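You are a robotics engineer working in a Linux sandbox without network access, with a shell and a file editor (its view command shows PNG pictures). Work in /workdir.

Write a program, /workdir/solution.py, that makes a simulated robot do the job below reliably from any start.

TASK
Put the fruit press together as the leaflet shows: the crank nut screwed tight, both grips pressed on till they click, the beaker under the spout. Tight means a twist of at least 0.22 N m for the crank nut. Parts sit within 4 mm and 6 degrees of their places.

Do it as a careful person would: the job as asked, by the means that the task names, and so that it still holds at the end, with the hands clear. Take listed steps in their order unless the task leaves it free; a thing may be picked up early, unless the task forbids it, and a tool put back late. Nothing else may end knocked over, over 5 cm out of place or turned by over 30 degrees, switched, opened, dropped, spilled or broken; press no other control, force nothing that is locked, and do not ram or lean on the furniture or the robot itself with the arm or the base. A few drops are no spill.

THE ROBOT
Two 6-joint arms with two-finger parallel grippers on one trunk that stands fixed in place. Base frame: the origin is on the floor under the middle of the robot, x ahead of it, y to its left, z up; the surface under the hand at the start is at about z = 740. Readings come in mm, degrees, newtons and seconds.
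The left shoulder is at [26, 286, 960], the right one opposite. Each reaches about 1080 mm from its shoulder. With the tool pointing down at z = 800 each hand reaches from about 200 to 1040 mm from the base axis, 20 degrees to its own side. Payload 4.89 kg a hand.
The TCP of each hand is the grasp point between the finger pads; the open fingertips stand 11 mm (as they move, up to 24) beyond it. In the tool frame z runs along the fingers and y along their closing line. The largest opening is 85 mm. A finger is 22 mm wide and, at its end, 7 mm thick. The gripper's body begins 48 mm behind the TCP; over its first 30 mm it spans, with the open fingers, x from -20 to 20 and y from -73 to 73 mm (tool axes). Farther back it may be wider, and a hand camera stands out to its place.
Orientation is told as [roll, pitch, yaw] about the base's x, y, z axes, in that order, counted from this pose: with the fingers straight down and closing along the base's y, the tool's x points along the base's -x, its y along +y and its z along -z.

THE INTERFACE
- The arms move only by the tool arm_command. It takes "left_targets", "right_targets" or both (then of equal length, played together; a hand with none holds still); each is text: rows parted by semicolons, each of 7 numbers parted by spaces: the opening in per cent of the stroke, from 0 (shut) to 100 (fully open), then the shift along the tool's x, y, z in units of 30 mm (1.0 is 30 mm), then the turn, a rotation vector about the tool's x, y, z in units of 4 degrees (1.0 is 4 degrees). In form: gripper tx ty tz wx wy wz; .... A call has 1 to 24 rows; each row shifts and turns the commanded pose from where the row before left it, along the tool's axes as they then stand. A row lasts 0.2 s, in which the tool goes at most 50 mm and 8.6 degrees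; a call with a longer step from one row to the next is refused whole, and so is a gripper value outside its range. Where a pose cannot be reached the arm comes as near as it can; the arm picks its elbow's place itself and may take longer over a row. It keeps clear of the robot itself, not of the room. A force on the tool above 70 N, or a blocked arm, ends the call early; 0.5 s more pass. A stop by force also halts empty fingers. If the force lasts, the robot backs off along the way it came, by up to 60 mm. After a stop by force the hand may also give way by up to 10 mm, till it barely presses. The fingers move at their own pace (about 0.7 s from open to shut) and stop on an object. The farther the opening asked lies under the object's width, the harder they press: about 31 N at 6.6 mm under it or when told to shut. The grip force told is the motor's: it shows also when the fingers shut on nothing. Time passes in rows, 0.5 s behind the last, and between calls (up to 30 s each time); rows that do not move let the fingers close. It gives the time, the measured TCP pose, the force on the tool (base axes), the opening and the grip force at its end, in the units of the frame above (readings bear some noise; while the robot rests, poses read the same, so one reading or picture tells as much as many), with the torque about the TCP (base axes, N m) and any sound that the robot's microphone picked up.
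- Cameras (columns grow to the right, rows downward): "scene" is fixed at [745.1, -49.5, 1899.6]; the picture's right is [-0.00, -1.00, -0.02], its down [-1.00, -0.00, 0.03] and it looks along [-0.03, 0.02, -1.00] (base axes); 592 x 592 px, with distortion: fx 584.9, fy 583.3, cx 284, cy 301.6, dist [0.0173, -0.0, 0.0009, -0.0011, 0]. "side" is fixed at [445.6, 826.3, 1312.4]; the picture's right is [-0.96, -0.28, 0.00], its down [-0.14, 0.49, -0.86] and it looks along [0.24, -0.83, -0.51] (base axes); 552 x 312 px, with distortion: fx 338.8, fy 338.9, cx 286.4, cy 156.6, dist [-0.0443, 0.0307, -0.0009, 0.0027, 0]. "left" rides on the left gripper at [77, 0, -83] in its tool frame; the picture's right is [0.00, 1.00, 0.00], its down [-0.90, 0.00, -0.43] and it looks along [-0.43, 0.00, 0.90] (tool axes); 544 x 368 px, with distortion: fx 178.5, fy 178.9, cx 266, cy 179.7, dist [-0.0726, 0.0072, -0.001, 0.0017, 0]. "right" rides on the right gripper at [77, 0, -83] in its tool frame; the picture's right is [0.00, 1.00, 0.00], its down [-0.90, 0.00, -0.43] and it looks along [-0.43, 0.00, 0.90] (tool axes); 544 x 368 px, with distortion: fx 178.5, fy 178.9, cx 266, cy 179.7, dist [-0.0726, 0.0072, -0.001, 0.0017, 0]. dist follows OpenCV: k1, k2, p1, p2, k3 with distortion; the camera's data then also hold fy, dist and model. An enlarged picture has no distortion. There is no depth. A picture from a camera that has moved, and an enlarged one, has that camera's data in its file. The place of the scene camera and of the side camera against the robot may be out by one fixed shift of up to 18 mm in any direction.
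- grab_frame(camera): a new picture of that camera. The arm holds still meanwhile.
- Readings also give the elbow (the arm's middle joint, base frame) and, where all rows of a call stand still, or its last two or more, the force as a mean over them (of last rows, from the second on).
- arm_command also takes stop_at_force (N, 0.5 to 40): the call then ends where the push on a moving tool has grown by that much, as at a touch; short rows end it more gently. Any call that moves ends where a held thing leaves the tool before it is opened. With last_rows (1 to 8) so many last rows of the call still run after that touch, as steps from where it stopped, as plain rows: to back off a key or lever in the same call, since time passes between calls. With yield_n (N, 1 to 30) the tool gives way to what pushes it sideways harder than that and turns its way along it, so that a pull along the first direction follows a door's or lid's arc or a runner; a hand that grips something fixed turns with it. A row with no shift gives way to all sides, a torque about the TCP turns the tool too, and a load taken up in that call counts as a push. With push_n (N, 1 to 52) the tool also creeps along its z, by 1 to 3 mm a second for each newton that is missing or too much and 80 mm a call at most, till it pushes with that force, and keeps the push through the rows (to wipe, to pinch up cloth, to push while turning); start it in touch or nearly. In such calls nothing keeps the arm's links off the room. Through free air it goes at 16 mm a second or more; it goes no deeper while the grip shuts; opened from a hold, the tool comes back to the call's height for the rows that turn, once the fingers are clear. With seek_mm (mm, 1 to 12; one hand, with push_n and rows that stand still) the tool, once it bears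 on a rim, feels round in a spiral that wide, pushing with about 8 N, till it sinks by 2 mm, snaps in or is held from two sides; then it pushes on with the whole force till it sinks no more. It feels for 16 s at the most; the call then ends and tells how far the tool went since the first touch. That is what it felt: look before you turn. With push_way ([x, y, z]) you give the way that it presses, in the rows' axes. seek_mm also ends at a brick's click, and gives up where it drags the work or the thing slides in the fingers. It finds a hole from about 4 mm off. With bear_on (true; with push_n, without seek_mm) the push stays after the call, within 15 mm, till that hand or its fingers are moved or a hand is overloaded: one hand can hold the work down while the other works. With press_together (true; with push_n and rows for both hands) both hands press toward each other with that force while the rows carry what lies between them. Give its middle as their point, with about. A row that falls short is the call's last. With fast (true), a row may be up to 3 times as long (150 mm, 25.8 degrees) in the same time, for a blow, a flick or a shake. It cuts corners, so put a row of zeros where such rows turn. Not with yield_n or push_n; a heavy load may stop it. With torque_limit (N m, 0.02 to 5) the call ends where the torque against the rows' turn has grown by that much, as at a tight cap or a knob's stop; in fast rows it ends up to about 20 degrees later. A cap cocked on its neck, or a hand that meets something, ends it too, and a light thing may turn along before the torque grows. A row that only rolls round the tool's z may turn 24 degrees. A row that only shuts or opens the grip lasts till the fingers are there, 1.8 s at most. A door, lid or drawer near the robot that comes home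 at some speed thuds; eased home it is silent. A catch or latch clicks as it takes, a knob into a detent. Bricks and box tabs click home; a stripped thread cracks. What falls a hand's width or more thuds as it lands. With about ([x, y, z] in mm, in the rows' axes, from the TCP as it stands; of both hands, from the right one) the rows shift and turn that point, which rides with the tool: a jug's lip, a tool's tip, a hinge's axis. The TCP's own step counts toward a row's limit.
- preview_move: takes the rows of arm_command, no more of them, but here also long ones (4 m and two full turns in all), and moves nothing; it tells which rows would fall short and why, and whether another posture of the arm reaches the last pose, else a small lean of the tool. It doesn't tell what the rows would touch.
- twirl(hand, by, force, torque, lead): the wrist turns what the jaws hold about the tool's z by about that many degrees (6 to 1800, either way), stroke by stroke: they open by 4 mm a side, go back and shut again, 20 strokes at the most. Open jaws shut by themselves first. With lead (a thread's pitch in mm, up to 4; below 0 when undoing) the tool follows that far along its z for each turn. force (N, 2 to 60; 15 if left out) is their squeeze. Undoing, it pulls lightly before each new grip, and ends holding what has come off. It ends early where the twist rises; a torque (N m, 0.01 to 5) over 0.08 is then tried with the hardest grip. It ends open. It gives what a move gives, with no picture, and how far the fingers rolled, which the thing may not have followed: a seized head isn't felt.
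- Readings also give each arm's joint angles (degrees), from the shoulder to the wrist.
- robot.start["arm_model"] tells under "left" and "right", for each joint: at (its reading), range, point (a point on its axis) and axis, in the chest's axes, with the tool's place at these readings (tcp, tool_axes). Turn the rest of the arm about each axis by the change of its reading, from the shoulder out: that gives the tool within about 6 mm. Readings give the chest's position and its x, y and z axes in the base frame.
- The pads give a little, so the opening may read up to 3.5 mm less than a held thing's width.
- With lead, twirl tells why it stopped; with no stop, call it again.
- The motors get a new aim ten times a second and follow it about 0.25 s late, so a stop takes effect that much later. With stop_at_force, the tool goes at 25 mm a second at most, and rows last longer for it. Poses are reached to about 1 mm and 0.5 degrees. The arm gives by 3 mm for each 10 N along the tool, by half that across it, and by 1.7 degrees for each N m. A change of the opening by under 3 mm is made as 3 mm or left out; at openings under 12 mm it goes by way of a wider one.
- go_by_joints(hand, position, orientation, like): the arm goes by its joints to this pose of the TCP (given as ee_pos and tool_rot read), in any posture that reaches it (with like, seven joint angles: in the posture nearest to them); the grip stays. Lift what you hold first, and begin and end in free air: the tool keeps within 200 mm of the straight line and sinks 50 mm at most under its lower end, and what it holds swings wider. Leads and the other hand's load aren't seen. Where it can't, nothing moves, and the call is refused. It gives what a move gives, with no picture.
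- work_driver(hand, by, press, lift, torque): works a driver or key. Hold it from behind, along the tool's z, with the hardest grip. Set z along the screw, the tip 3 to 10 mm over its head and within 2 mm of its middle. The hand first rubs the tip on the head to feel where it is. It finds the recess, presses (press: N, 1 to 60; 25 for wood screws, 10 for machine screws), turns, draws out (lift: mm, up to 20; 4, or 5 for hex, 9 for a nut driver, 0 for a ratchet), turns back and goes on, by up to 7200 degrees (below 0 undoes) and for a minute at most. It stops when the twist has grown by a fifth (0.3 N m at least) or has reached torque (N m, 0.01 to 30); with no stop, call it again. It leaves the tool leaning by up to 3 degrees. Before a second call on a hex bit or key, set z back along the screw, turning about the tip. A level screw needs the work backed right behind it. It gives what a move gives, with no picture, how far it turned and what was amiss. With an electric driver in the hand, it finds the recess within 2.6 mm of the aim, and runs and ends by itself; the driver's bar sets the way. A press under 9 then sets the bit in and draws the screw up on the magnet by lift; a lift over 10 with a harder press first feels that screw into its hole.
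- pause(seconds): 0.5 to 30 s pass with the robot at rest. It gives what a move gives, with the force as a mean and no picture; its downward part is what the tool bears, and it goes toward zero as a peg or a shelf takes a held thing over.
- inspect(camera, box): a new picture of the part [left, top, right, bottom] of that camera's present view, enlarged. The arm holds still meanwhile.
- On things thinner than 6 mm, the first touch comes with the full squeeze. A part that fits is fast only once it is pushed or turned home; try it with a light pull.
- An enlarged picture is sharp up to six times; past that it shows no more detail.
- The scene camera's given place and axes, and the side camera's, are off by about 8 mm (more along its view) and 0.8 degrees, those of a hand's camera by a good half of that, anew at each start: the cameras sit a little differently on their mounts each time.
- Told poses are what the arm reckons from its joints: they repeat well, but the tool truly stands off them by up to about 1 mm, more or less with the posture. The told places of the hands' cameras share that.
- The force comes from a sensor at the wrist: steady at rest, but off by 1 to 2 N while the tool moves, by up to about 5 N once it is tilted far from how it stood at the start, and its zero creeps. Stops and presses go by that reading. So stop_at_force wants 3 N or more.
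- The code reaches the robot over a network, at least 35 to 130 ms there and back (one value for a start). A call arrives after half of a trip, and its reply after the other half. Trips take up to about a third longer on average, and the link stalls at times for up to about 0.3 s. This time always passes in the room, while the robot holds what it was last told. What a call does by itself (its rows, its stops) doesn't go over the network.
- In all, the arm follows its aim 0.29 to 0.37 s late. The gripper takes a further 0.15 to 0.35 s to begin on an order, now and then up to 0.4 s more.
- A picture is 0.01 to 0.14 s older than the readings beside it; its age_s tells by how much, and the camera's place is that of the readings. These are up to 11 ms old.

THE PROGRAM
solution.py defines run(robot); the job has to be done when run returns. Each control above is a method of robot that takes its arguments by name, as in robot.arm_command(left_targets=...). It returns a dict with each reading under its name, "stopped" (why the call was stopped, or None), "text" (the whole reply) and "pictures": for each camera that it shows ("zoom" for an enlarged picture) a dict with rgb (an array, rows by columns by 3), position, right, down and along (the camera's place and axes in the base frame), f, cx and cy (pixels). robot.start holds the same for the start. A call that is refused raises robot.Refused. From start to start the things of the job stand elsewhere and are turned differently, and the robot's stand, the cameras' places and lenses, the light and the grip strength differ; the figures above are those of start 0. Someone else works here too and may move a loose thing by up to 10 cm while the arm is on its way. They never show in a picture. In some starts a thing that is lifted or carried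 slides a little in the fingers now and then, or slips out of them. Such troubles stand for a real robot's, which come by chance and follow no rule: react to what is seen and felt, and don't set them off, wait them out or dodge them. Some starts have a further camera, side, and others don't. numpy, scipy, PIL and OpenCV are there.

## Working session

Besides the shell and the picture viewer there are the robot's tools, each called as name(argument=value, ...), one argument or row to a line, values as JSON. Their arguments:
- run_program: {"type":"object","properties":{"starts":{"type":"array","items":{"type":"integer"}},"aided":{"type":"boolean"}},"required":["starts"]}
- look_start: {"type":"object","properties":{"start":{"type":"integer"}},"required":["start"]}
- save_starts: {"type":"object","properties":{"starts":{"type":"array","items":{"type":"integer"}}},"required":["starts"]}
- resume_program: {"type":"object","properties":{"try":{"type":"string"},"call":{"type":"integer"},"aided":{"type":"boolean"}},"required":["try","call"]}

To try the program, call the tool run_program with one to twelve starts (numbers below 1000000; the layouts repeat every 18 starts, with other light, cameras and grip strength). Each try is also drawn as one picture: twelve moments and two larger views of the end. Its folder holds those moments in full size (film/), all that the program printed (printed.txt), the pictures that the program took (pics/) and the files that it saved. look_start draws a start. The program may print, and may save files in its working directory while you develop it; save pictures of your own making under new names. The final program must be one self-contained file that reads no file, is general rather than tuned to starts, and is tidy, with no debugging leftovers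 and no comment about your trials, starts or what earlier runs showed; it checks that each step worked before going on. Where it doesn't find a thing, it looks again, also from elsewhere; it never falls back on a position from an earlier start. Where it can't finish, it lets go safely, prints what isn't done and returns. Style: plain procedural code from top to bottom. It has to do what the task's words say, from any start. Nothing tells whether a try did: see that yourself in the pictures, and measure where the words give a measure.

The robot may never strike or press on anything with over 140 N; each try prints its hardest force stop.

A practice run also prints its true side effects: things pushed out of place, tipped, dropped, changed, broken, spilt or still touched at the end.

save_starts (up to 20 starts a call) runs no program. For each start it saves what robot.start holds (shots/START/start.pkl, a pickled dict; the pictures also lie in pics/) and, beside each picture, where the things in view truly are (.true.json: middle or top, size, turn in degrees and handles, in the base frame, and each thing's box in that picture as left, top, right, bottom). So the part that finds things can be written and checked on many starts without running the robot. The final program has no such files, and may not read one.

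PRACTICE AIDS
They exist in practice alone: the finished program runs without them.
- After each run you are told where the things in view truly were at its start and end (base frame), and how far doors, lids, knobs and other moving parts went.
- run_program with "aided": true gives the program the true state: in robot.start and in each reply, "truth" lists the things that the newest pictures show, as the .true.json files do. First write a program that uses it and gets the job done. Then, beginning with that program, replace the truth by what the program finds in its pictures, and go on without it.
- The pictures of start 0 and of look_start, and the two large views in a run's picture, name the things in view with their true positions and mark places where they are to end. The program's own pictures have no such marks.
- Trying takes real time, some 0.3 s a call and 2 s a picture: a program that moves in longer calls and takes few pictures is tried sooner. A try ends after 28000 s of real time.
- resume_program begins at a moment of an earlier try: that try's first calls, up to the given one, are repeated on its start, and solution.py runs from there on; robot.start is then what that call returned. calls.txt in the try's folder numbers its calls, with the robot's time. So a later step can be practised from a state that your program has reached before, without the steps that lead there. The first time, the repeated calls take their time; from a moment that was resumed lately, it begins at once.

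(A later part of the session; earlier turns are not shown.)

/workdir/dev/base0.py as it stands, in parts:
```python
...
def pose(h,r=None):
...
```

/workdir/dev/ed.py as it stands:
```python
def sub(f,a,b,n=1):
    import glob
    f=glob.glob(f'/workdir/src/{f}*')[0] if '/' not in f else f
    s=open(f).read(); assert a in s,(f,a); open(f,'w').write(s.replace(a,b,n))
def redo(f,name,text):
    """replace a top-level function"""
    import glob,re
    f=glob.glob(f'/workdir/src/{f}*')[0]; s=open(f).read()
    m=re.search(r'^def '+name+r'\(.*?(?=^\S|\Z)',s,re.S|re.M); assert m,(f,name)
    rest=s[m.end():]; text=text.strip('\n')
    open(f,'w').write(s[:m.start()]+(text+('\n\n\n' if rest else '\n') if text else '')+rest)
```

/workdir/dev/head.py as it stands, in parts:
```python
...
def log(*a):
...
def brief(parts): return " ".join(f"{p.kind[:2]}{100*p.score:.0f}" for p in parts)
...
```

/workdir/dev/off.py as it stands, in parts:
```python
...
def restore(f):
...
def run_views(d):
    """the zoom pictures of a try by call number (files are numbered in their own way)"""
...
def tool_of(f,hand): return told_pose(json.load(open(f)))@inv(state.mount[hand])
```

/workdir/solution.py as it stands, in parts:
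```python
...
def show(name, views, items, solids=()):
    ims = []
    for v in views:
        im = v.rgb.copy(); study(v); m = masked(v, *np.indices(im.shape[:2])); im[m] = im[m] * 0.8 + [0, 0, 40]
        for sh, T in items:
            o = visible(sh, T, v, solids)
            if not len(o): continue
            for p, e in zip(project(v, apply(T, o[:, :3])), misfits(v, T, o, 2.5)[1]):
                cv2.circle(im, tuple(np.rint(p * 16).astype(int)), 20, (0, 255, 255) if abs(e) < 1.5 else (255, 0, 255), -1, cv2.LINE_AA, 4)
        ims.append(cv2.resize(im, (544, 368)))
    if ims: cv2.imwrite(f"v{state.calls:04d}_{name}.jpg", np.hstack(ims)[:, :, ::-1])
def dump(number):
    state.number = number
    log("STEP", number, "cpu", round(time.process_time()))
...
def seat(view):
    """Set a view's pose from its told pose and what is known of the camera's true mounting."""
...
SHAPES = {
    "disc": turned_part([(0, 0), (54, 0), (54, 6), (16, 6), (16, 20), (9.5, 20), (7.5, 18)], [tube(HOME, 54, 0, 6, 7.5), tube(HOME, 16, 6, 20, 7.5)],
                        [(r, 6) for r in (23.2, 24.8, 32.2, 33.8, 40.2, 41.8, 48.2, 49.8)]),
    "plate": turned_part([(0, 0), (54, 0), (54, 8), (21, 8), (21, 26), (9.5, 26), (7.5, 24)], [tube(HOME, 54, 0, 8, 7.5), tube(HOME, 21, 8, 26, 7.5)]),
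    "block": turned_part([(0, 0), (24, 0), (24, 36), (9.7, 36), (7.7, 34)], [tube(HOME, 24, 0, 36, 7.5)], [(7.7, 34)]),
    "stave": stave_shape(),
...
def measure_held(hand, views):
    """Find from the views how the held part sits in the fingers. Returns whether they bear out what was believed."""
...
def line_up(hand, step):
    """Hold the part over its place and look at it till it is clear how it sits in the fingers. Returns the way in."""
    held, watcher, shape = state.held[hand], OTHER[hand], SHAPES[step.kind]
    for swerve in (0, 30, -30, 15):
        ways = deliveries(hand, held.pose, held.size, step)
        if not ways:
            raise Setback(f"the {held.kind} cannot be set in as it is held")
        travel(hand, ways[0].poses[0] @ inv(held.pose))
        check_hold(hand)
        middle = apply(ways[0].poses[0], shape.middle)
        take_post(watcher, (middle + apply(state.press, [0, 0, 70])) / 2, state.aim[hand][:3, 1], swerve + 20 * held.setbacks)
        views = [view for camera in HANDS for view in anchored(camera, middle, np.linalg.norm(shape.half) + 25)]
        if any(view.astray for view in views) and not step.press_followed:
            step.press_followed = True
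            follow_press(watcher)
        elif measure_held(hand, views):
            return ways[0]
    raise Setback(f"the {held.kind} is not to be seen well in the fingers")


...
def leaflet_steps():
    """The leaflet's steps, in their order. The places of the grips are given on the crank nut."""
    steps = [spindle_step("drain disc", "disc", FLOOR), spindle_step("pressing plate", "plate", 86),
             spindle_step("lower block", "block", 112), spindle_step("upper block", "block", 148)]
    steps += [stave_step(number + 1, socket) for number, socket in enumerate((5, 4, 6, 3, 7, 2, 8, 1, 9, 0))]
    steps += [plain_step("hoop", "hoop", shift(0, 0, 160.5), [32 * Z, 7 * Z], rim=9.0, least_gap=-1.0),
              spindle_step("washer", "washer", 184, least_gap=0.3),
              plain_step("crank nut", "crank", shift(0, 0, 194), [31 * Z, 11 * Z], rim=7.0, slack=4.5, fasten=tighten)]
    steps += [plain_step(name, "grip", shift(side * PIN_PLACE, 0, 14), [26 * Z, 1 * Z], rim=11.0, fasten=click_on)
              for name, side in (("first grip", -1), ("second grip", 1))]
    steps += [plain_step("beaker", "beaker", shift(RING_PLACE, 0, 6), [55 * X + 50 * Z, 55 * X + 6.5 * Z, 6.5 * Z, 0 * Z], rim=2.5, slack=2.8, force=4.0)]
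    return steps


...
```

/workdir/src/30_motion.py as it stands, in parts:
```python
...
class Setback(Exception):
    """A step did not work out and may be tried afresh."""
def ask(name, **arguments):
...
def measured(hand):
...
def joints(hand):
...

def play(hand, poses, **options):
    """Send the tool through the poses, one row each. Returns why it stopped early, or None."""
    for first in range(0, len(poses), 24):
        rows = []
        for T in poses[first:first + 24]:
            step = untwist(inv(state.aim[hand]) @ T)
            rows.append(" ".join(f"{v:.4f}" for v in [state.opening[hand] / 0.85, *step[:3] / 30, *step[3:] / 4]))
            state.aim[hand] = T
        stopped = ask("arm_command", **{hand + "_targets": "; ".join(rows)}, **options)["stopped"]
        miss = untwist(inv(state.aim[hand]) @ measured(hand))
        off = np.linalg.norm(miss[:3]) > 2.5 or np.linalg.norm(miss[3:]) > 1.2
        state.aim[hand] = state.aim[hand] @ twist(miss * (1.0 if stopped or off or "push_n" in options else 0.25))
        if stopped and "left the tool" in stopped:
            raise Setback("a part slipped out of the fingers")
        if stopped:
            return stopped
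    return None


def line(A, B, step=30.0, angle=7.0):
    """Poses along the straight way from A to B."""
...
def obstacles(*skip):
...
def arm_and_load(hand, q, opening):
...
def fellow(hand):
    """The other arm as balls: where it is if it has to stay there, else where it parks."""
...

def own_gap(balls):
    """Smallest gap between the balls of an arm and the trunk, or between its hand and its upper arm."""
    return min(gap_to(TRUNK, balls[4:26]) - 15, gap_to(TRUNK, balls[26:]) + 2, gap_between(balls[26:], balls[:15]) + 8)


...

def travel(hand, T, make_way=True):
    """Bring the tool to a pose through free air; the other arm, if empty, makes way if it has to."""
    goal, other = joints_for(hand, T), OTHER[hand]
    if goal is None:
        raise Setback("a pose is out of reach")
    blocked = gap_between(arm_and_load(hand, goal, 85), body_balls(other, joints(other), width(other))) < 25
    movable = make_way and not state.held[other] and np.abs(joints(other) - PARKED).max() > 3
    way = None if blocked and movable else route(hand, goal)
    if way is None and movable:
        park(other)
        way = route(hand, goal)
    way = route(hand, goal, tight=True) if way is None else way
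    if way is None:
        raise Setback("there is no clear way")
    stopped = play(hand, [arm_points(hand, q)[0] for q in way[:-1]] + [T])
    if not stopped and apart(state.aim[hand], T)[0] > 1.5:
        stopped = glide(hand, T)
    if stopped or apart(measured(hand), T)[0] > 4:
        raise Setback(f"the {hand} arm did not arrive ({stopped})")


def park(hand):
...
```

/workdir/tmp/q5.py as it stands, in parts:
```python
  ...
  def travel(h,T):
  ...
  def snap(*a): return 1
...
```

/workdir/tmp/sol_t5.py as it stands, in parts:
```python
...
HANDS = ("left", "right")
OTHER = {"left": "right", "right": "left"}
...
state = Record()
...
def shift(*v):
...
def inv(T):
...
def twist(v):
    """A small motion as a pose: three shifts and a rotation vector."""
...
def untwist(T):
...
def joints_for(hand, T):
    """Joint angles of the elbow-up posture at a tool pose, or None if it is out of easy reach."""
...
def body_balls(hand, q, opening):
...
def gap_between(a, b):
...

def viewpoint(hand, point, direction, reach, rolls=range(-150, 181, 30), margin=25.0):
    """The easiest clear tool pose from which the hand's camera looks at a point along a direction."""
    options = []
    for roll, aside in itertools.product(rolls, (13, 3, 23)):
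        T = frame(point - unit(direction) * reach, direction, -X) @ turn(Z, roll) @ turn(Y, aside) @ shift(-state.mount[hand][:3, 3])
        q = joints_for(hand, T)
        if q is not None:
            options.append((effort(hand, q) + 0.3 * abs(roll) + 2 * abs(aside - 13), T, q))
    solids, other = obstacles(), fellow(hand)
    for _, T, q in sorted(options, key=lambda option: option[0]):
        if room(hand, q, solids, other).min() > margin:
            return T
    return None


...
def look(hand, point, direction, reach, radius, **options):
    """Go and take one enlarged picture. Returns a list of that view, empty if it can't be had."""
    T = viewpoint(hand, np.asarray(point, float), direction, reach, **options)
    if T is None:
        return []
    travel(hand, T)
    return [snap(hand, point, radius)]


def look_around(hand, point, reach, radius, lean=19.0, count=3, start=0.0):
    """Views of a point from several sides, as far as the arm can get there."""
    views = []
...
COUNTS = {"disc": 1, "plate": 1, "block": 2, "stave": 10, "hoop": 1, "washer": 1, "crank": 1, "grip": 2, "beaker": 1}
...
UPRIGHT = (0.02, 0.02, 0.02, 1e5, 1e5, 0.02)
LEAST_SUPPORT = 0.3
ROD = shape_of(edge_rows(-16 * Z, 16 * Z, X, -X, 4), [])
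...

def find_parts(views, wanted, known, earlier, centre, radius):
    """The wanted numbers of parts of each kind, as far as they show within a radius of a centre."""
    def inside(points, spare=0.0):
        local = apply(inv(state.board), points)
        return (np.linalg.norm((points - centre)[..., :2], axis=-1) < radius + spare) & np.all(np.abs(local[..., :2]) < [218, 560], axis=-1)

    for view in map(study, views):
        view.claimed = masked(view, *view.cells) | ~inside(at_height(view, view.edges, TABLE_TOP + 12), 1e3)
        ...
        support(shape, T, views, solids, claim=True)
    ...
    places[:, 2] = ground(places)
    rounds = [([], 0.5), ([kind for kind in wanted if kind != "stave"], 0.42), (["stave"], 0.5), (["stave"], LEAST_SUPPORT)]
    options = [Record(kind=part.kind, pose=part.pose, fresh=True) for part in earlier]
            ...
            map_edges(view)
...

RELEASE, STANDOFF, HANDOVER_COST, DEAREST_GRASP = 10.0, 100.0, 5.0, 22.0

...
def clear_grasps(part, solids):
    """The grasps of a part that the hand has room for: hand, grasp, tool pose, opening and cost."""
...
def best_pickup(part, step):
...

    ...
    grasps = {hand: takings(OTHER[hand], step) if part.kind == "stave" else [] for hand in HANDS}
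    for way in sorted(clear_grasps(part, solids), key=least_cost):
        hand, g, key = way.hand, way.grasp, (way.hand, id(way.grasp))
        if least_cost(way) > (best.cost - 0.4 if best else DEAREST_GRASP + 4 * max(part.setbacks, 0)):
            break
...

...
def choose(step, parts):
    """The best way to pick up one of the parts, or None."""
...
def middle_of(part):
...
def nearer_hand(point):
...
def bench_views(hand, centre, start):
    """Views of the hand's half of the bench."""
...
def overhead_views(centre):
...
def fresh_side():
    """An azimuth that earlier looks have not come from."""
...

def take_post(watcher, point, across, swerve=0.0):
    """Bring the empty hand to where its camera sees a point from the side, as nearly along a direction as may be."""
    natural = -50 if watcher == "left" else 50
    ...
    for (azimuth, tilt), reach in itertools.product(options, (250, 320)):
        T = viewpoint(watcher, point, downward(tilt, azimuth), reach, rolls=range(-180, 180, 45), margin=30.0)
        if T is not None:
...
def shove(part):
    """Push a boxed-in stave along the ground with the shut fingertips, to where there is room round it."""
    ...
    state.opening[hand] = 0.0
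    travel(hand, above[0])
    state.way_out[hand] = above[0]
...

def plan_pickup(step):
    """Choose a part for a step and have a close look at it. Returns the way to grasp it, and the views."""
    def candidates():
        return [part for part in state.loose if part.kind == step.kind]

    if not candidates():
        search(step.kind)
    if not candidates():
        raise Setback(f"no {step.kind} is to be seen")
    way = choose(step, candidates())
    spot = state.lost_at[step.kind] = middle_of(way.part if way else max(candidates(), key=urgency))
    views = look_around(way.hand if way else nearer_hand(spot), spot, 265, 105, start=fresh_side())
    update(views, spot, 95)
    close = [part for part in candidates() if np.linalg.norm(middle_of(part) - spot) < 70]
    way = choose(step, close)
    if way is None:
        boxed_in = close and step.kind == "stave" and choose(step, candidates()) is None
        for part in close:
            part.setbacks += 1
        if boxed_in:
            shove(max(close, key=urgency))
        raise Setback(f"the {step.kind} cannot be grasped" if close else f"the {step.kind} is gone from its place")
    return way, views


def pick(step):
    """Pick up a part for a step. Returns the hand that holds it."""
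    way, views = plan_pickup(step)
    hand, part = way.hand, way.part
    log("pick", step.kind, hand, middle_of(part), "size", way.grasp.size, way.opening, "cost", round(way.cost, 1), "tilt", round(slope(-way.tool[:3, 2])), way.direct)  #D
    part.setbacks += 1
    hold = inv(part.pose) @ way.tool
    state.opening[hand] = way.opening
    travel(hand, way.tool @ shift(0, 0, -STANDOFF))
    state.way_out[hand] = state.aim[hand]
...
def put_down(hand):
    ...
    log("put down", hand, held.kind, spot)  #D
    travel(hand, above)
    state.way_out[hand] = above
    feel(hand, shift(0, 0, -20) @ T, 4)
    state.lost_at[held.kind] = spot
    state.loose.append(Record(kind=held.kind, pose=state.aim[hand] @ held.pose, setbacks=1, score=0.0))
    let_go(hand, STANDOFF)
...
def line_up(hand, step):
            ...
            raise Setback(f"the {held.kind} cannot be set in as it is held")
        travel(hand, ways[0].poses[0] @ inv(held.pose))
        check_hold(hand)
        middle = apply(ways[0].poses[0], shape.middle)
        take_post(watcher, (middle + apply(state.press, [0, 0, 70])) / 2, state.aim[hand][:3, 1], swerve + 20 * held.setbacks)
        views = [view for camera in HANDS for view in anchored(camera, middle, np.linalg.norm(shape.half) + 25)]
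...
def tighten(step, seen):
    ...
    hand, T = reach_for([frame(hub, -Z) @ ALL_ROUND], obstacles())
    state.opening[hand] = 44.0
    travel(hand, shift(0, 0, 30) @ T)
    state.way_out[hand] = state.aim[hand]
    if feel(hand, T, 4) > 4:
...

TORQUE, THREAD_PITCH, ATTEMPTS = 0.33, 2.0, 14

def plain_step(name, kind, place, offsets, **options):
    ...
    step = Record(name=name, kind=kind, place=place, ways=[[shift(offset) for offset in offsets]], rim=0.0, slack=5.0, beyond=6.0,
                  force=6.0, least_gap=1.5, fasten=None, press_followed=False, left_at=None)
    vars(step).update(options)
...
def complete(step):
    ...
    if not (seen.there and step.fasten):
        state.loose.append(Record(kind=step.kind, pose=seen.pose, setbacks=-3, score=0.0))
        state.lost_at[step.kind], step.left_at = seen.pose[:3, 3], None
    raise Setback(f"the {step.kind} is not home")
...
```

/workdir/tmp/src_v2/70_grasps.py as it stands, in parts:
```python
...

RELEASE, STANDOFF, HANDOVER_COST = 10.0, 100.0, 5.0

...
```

```bash
cd /workdir && cat > tmp/e.py <<'EOF'
exec(open('dev/ed.py').read())
redo('30','play','''
def play(hand, poses, **options):
    """Send the tool through the poses, one row each. Returns why it stopped early, or None."""
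    while poses:
        poses = line(state.aim[hand], poses[0], 48, 8.4) + poses[1:]
        batch, poses = poses[:24], poses[24:]
        steps = [untwist(inv(A) @ B) for A, B in zip([state.aim[hand]] + batch, batch)]
        rows = [" ".join(f"{v:.4f}" for v in [state.opening[hand] / 0.85, *step[:3] / 30, *step[3:] / 4]) for step in steps]
        stopped = ask("arm_command", **{hand + "_targets": "; ".join(rows)}, **options)["stopped"]
        miss = untwist(inv(batch[-1]) @ measured(hand))
        off = np.linalg.norm(miss[:3]) > 2.5 or np.linalg.norm(miss[3:]) > 1.2
        state.aim[hand] = batch[-1] @ twist(miss * (1.0 if stopped or off or "push_n" in options else 0.25))
        if stopped and "left the tool" in stopped:
            raise Setback("a part slipped out of the fingers")
        if stopped:
            return stopped
    return None
''')
sub('30','''        raise Setback(f"the {hand} arm did not arrive''','''        log("  not there", T[:3, 3], untwist(inv(T) @ measured(hand)), goal, joints(hand), state.reading["text"][:300])  #D
        raise Setback(f"the {hand} arm did not arrive''')
sub('40','''    travel(hand, T)
    return [snap(hand, point, radius)]
''','''    try:
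        travel(hand, T)
        return [snap(hand, point, radius)]
    except Setback:
        return []
''')
sub('65','LEAST_SUPPORT = 0.3','PLAIN_SUPPORT, FAINT_SUPPORT = 0.44, 0.3')
sub('65','def find_parts(views, wanted, known, earlier, centre, radius):','def find_parts(views, wanted, known, earlier, centre, radius, least_support):')
sub('65','''[kind for kind in wanted if kind != "stave"], 0.42), (["stave"], 0.5), (["stave"], LEAST_SUPPORT)]''','''[kind for kind in wanted if kind != "stave"], PLAIN_SUPPORT), (["stave"], 0.5), (["stave"], least_support)]''')
redo('75','update','''
def update(views, centre, radius, least_support=PLAIN_SUPPORT):
    """Renew the list of loose parts within a radius of a centre, and take in any missing ones that show there."""
    inside = [part for part in state.loose if np.linalg.norm((middle_of(part) - centre)[:2]) < radius]
    outside = [part for part in state.loose if part.score >= PLAIN_SUPPORT and not any(part is other for other in inside)]
    elsewhere = outside + state.fitted + [held for held in state.held.values() if held]
    wanted = {kind: count - sum(part.kind == kind for part in elsewhere) for kind, count in COUNTS.items()}
    wanted = {kind: count for kind, count in wanted.items() if count > 0}
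    found = find_parts(views, wanted, outside + state.fitted, inside, centre, radius + 25, least_support)
    for part in found:
        part.setbacks = max([old.setbacks for old in inside if old.kind == part.kind and np.linalg.norm(middle_of(old) - middle_of(part)) < 20], default=0)
    state.loose = outside + found
    log("update", centre, radius, len(views), len(inside), brief(found))  #D
''')
redo('75','search','''
def look_for_lost():
    """Look round the spots where parts went missing."""
    for kind in list(state.lost_at):
        spot = np.r_[state.lost_at.pop(kind)[:2], state.press[2, 3] + 20]
        state.missed.add(kind)
        update(look_around(nearer_hand(spot), spot, 370, 180, count=4, start=fresh_side()), spot, 160)


def search_bench():
    """Look all over the bench from new sides, also for parts that show only faintly."""
    centre, views = state.press[:3, 3], []
    for hand in HANDS:
        views += bench_views(hand, centre, fresh_side())
        park(hand)
    update(views + overhead_views(centre), state.board[:3, 3], 700, FAINT_SUPPORT)
''')
redo('80','plan_pickup','''
def plan_pickup(step):
    """Choose a part for a step and have a close look at it. Returns the way to grasp it, and the views."""
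    def candidates(least):
        return [part for part in state.loose if part.kind == step.kind and part.score >= least]

    look_for_lost()
    if not candidates(PLAIN_SUPPORT):
        state.missed.add(step.kind)
        search_bench()
    least = PLAIN_SUPPORT if candidates(PLAIN_SUPPORT) else FAINT_SUPPORT
    if not candidates(least):
        raise Setback(f"no {step.kind} is to be seen")
    way = choose(step, candidates(least))
    spot = middle_of(way.part if way else max(candidates(least), key=urgency))
    views = look_around(way.hand if way else nearer_hand(spot), spot, 265, 105, start=fresh_side())
    update(views, spot, 95, least)
    close = [part for part in candidates(least) if np.linalg.norm(middle_of(part) - spot) < 70]
    if not close:
        state.lost_at[step.kind] = spot
        raise Setback(f"the {step.kind} is gone from its place")
    way = choose(step, close)
    if way is None:
        for part in close:
            part.setbacks += 1
        if choose(step, candidates(least)) is None:
            step.dearest_grasp += 4
            if step.kind == "stave":
                shove(max(close, key=urgency))
        raise Setback(f"the {step.kind} cannot be grasped")
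    return way, views
''')
sub('80','''    part.setbacks += 1
    hold =''','''    part.setbacks += 1
    step.tried.append(way.tool)
    hold =''')
sub('80','''    state.lost_at[held.kind] = spot
''','')
sub('80','setbacks=1, score=0.0))','setbacks=1, score=1.0))')
sub('85','''setbacks=-3, score=0.0))
        state.lost_at[step.kind], step.left_at = seen.pose[:3, 3], None''','''setbacks=-3, score=1.0))
        step.left_at = None''')
sub('85','press_followed=False, left_at=None)','press_followed=False, left_at=None, tried=[], dearest_grasp=22.0)')
sub('85','0.33, 2.0, 14','0.33, 2.0, 20')
sub('70','RELEASE, STANDOFF, HANDOVER_COST, DEAREST_GRASP = 10.0, 100.0, 5.0, 22.0','RELEASE, STANDOFF, HANDOVER_COST = 10.0, 100.0, 5.0')
sub('70','DEAREST_GRASP + 4 * max(part.setbacks, 0)','step.dearest_grasp')
sub('70','''    for way in sorted(clear_grasps(part, solids), key=least_cost):
''','''    ways = clear_grasps(part, solids)
    for way, T in itertools.product(ways, step.tried):
        if np.linalg.norm((way.tool - T)[:3, 3]) < 15 and np.abs(np.diag(way.tool[:3, :3].T @ T[:3, :3])).min() > 0.98:
            way.cost += 7
    for way in sorted(ways, key=least_cost):
''')
EOF
python tmp/e.py; grep -n "LEAST_SUPPORT\|lost_at\|search(" src/*.py | cut -c1-150; for x in "38 531" "45 430" "39 1536"; do set -- $x; grep -B9 -A9 "^$2#.*SETBACK" runs/019_start$1/log.txt | grep -v "anchor" | cut -c1-150; echo; done; grep -B2 "SETBACK the stave has moved" runs/019_start52/log.txt | cut -c1-120
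```

```text
src/75_track.py:88:    for kind in list(state.lost_at):
src/75_track.py:89:        spot = np.r_[state.lost_at.pop(kind)[:2], state.press[2, 3] + 20]
src/80_hands.py:100:        state.lost_at[step.kind] = spot
src/85_job.py:183:                state.held[hand], state.lost_at[held.kind] = None, state.aim[hand][:3, 3]
src/85_job.py:219:    state.loose, state.fitted, state.lost_at, state.missed = [], [], {}, set()
499#304 update [294.5 448.5 806.9] 95 3 2 st67 st64
499#304 pick stave left [294.4 448.6 807. ] size 10 24 cost -5.9 tilt 15 True
505#307   last look 0.63 0.3 29
510#309   shut 10.0 42.8 [0.7, 0.0, -0.1]
522#317   held left stave [67. 67. 48. 57. 49.] [ 0.8  0.1 -1.  -0.4  0.1 -0.1] 1.4
531#320    TRUTH st4:65.1/z876/t0
531#320   set False 5.3 [0.7, 0.1, -0.1]
531#320 SETBACK the stave does not find its place
537#328   held left stave [72. 72. 72. 53. 44.] [-1.  -0.1  0.4  0.1 -0.3  0. ] 1.3
546#331    TRUTH st4:64.5/z873/t0
546#331   feel left 13.5 [0.7, 0.3, 1.2] [  3.7  -0.6 -13.   -0.2  -0.2   0.2]
546#331   set True 1.5 [0.7, 0.3, 1.2]
549#337   sight stave [73. 73.] [ 0.4 -0.   0.9 -0.4 -0.3 -1.2]

386#235 update [325.8 358.1 806.6] 95 3 1 st65
386#235 pick stave left [326.1 358.8 805.3] size 10 24 cost -10.3 tilt 17 True
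394#238   last look 0.6 0.2 26
398#240   shut 10.1 27.8 [-0.2, -0.4, 0.6]
422#250   held left stave [63. 69. 63. 50. 42.] [ 1.3  0.4 -2.4 -0.9 -0.2 -0.3] 3.0
430#253    TRUTH st4:64.4/z876/t1
430#253   set False 4.2 [2.1, 1.9, 0.3]
430#253 SETBACK the stave does not find its place
436#261   held left stave [72. 72. 71. 69. 72.] [ 0.  -0.1  1.   0.1 -0.1  0. ] 1.0
445#264    TRUTH st4:64.4/z873/t1
445#264   feel left 12.0 [0.9, 0.5, 0.9] [  3.7   0.4 -11.5   0.    0.    0. ]
445#264   set True 0.0 [0.9, 0.5, 0.9]
448#270   sight stave [76. 76.] [ 0.6 -0.1  0.  -1.  -1.1 -0.4]

1518#750   held right grip [25. 19. 33. 14. 20.] [ 1.4 -2.5  1.2 -2.8  6.8 -2.5] 3.8
1528#757   held right grip [41. 52. 47. 38. 41.] [ 2.7  0.8 -8.2  1.5 14.3  1. ] 10.7
1536#763   held right grip [23. 18. 29. 19. 15.] [-0.1  1.9 -0.1  5.1 -1.   2.3] 2.2
1536#763 SETBACK the grip is not to be seen well in the fingers
1552#771   held right grip [21. 13. 23. 23. 14.] [ 0.2  2.7 -0.3  4.6 -0.6  2.1] 3.0
1567#778   held right grip [25. 19. 18. 35. 23.] [ -5.9   0.7   6.3  -0.8 -14.1  -0.4] 10.6
1579#785   held right grip [38. 38. 15. 33. 36.] [ 2.1  0.1  1.7  0.8 -2.   0.9] 2.5

646#385 pick stave left [432.1 212.7 790.4] size 10 24 cost 1.5 tilt 14 False
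654#388   last look 0.09 0.3 45
654#388 SETBACK the stave has moved
--
669#395 pick stave left [422.7 217.8 796.3] size 10 24 cost 8.8 tilt 21 False
677#398   last look 0.06 0.8 42
677#398 SETBACK the stave has moved
--
848#484 pick stave left [427.8 209.5 793. ] size 10 24 cost 16.5 tilt 27 False
857#487   last look 0.06 0.4 73
857#487 SETBACK the stave has moved
```

```bash
cd /workdir && export OMP_NUM_THREADS=1; grep -A1 "^64[0-9]#.*update\|^66[0-9]#.*update\|^84[0-9]#.*update" runs/019_start52/log.txt | grep update | cut -c1-120; cat > tmp/q5.py <<'EOF'
exec(open('/workdir/dev/off.py').read())
for d,c in (('runs/019_start38',317),('runs/019_start38',328),('runs/019_start45',250),('runs/019_start45',261)):
    restore(d+'/state05.pkl'); V=run_views(d)
    T={'left':tool_of(V[c-3],'left'),'right':tool_of(V[c],'right')}
    qr=joints_for('right',T['right']); R=body_balls('right',qr,85); print(d,c,'right',qr.round(),T['right'][:3,3].round())
    for dz in (0,60,119,136):
        q=joints_for('left',shift(0,0,-dz)@T['left']); B=body_balls('left',q,10)
        D=np.linalg.norm(B[:,None,:3]-R[None,:,:3],axis=2)-B[:,None,3]-R[None,:,3]
        print('  ',dz,q.round(),D.min().round(),np.unravel_index(D.argmin(),D.shape),round(own_gap(B)))
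EOF
python tmp/q5.py
```

```text
646#385 update [428.7 211.2 755.7] 95 3 1 st31
669#395 update [432.1 212.7 790.4] 95 3 1 st31
848#484 update [422.7 217.8 796.3] 95 3 1 st31
runs/019_start38 317 right [ 51.   1. 128. 168. 120.  44.] [ 375.   -7. 1033.]
   0 [ 38.  18.  84. 102. 105. -88.] 76.0 (np.int64(73), np.int64(49)) 147
   60 [ 38.  20.  90. 110. 105. -88.] 31.0 (np.int64(22), np.int64(50)) 146
   119 [ 38.  23.  95. 118. 105. -88.] -13.0 (np.int64(22), np.int64(49)) 145
   136 [ 38.  24.  96. 120. 105. -88.] -23.0 (np.int64(22), np.int64(49)) 145
runs/019_start38 328 right [ 33.  -7. 142. 184.  93.  44.] [ 386.  -56. 1025.]
   0 [ 38.  18.  84. 101. 104. -88.] 58.0 (np.int64(63), np.int64(100)) 147
   60 [ 38.  20.  90. 109. 104. -88.] 30.0 (np.int64(73), np.int64(100)) 146
   119 [ 38.  23.  95. 117. 104. -88.] 19.0 (np.int64(21), np.int64(38)) 145
   136 [ 38.  25.  96. 119. 104. -88.] 6.0 (np.int64(21), np.int64(37)) 145
runs/019_start45 250 right [ 51.   1. 129. 168. 120.  44.] [ 375.   -7. 1030.]
   0 [ 38.  18.  84. 101. 105. -88.] 76.0 (np.int64(73), np.int64(49)) 147
   60 [ 38.  20.  90. 110. 105. -88.] 34.0 (np.int64(22), np.int64(50)) 146
   119 [ 38.  23.  95. 118. 105. -88.] -11.0 (np.int64(22), np.int64(49)) 145
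   136 [ 38.  24.  96. 120. 105. -88.] -22.0 (np.int64(22), np.int64(49)) 145
runs/019_start45 261 right [ 34.  -7. 142. 185.  93.  44.] [ 387.  -57. 1023.]
   0 [ 38.  19.  83. 100. 105. -88.] 59.0 (np.int64(63), np.int64(100)) 147
   60 [ 38.  21.  89. 108. 105. -88.] 31.0 (np.int64(73), np.int64(100)) 145
   119 [ 38.  24.  94. 116. 105. -88.] 20.0 (np.int64(22), np.int64(39)) 145
   136 [ 38.  25.  95. 119. 105. -88.] 6.0 (np.int64(21), np.int64(37)) 145
```

```bash
cd /workdir && export OMP_NUM_THREADS=1; cat > tmp/e.py <<'EOF'
exec(open('dev/ed.py').read())
sub('30','''def own_gap(balls):''','''def swept(hand, poses):
    """The arm and its load as balls, all along the straight ways through the tool poses."""
    stops = [joints_for(hand, T) for A, B in zip(poses[:1] + poses, poses) for T in line(A, B, 45, 20)]
    return np.vstack([arm_and_load(hand, q, state.opening[hand]) for q in stops if q is not None])


def own_gap(balls):''')
sub('30','''def travel(hand, T, make_way=True):
    """Bring the tool to a pose through free air; the other arm, if empty, makes way if it has to."""''','''def travel(hand, T, *onward, make_way=True):
    """Bring the tool to a pose through free air. The other arm, if empty, makes way for that and for the poses that are to follow."""''')
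sub('30','gap_between(arm_and_load(hand, goal, 85), body','gap_between(swept(hand, [T, *onward]), body')
sub('40','margin=25.0):','margin=25.0, other=None):')
sub('40','solids, other = obstacles(), fellow(hand)','solids, other = obstacles(), fellow(hand) if other is None else other')
sub('75','def take_post(watcher, point, across, swerve=0.0):','def take_post(watcher, point, across, swerve, other):')
sub('75','margin=30.0)','margin=25.0, other=other)')
sub('75','''as nearly along a direction as may be."""''','''as nearly along a direction as may be, clear of the other balls."""''')
sub('80','''        travel(hand, ways[0].poses[0] @ inv(held.pose))
''','''        tools = list(ways[0].poses @ inv(held.pose))
        tools += [shift(0, 0, -step.beyond) @ tools[-1], tools[-1] @ shift(0, 0, -60)]
        travel(hand, *tools)
''')
sub('80','swerve + 20 * held.setbacks)','swerve + 20 * held.setbacks, swept(hand, tools))')
sub('80','travel(hand, way.tool @ shift(0, 0, -STANDOFF))','travel(hand, way.tool @ shift(0, 0, -STANDOFF), way.tool, shift(0, 0, 125) @ way.tool)')
sub('80','travel(hand, above[0])','travel(hand, above[0], start, end, above[1])')
sub('80','    travel(hand, above)\n','    travel(hand, above, T)\n')
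sub('85','''    state.opening[hand] = 44.0
    travel(hand, shift(0, 0, 30) @ T)''','''    state.opening[hand] = 44.0
    park(OTHER[hand])
    travel(hand, shift(0, 0, 30) @ T)''')
sub('85','''        travel(hand, shift(0, 0, 30) @ T)
    finally''','''        travel(hand, shift(0, 0, 30) @ T, T)
    finally''')
EOF
python tmp/e.py; python - <<'EOF'
import cv2,numpy as np
cv2.imwrite('tmp/a.png',np.vstack([cv2.imread(f'runs/019_start39/v{c:04d}_held.jpg') for c in (763,778,785)]))
EOF
for f in runs/019_start{38,39,41,43,52}/log.txt; do grep "held.* grip" $f | sed 's/.*grip//' | tr '\n' ';' | cut -c1-700; echo; done
```

```text
 [47. 60. 46. 52. 36.] [ 0.1  0.1 -0.6  0.1  4.7 -0.1] 1.3; [48. 46. 32. 40. 45.] [ 0.7 -0.3 -0.   0.  -4.2  1.1] 1.1;

 [15. 30. 28. 18. 29.] [ 3.9 -2.1  2.3 -2.4  2.2 -3. ] 5.2; [25. 19. 33. 14. 20.] [ 1.4 -2.5  1.2 -2.8  6.8 -2.5] 3.8; [41. 52. 47. 38. 41.] [ 2.7  0.8 -8.2  1.5 14.3  1. ] 10.7; [23. 18. 29. 19. 15.] [-0.1  1.9 -0.1  5.1 -1.   2.3] 2.2; [21. 13. 23. 23. 14.] [ 0.2  2.7 -0.3  4.6 -0.6  2.1] 3.0; [25. 19. 18. 35. 23.] [ -5.9   0.7   6.3  -0.8 -14.1  -0.4] 10.6; [38. 38. 15. 33. 36.] [ 2.1  0.1  1.7  0.8 -2.   0.9] 2.5; [56. 58. 46. 36. 43.] [-0.2  0.2  0.6  0.5  0.4 -0.5] 0.6;

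 [63. 63. 45. 29. 34.] [ 0.5 -0.3  0.6  1.5  1.7 -1.5] 1.2; [61. 22. 50. 36. 28.] [-0.7  1.4  0.6 -0.1 -2.9 -0.4] 1.9;

 [29. 45. 25. 26. 21.] [ 2.5 -2.  -3.1 -1.3 -1.3 -1.4] 4.3; [38. 38. 30. 16. 19.] [-0.6 -0.1 -0.1 -0.3  0.3 -0.4] 0.6; [58. 60. 56. 36. 43.] [ 1.6 -0.2 -0.8 -0.8  1.   1.5] 2.0;

 [58. 57. 19. 35. 38.] [ 1.4  1.6  0.6  0.9 -2.7  1.6] 1.8; [66. 66. 50. 41. 27.] [-0.2 -0.1 -0.6 -0.9  0.5  0.9] 0.6;
```

View /workdir/tmp/a.png

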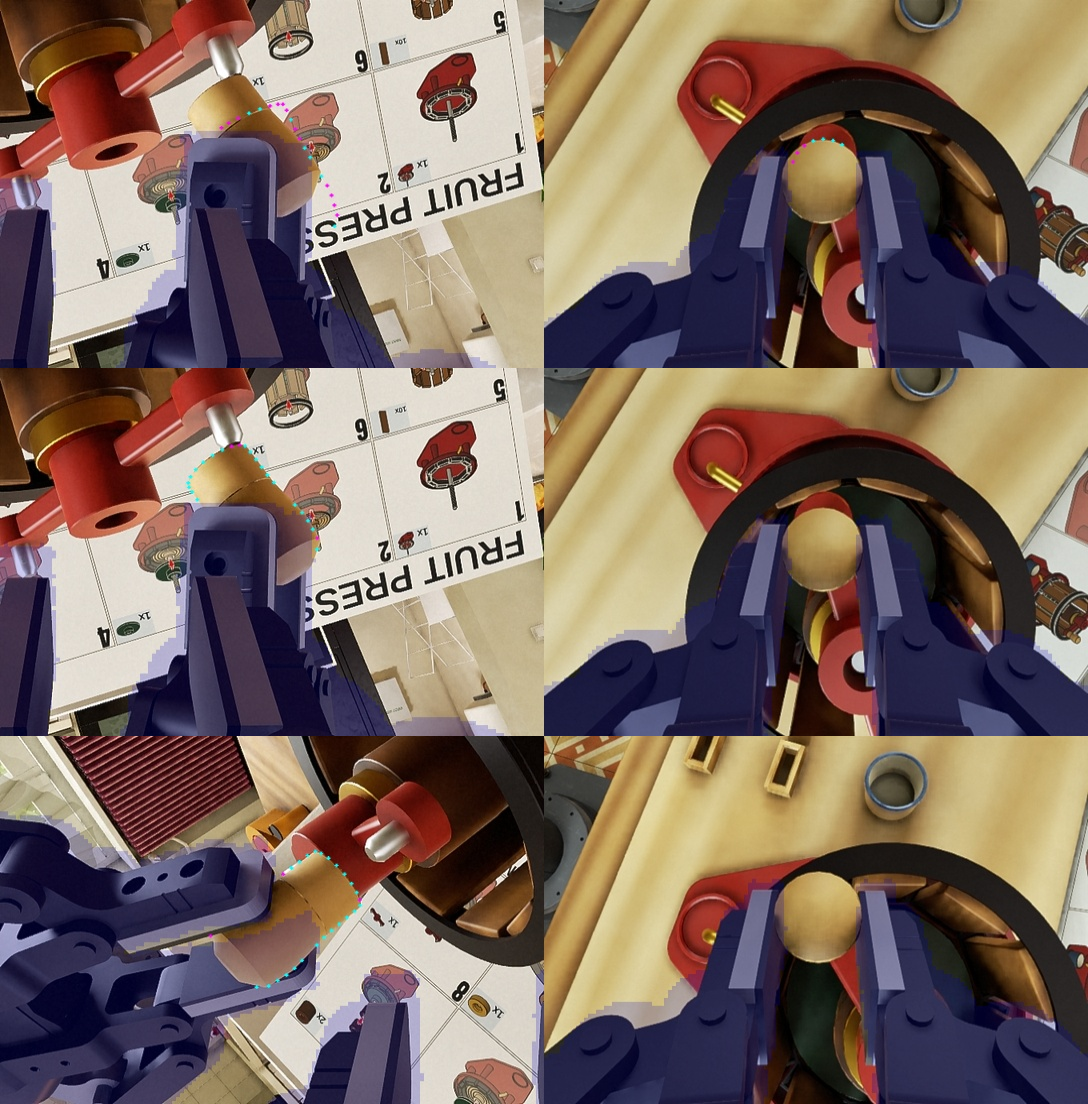

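```bash
cd /workdir && export OMP_NUM_THREADS=1; cat > tmp/e.py <<'EOF'
exec(open('dev/ed.py').read())
sub('80','''    held, watcher, shape = state.held[hand], OTHER[hand], SHAPES[step.kind]
''','''    held, watcher, shape, sightings = state.held[hand], OTHER[hand], SHAPES[step.kind], []
''')
sub('80','''        elif measure_held(hand, views):
            return ways[0]
''','''            continue
        sightings += [(view, inv(state.aim[hand]) @ view.told) for view in views]
        for view, from_tool in sightings:
            view.told = state.aim[hand] @ from_tool
        if measure_held(hand, [seat(view) for view, _ in sightings]):
            return ways[0]
''')
sub('85','[26 * Z, 1 * Z], rim=11.0','[32 * Z, 1 * Z], rim=11.0')
EOF
python tmp/e.py; python dev/build.py; python -m pyflakes solution.py 2>&1 | head; timeout 300 python dev/t5.py 17
```

```text
2141 lines
python3.13: No module named pyflakesTraceback (most recent call last):
  File "/workdir/dev/t5.py", line 13, in <module>
    try: shove(p); out.append('NOSHOVE')
         ~~~~~^^^
  File "/workdir/src/80_hands.py", line 70, in shove
    travel(hand, above[0], start, end, above[1])
    ~~~~~~^^^^^^^^^^^^^^^^^^^^^^^^^^^^^^^^^^^^^^
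TypeError: travel() takes 2 positional arguments but 5 were given
```

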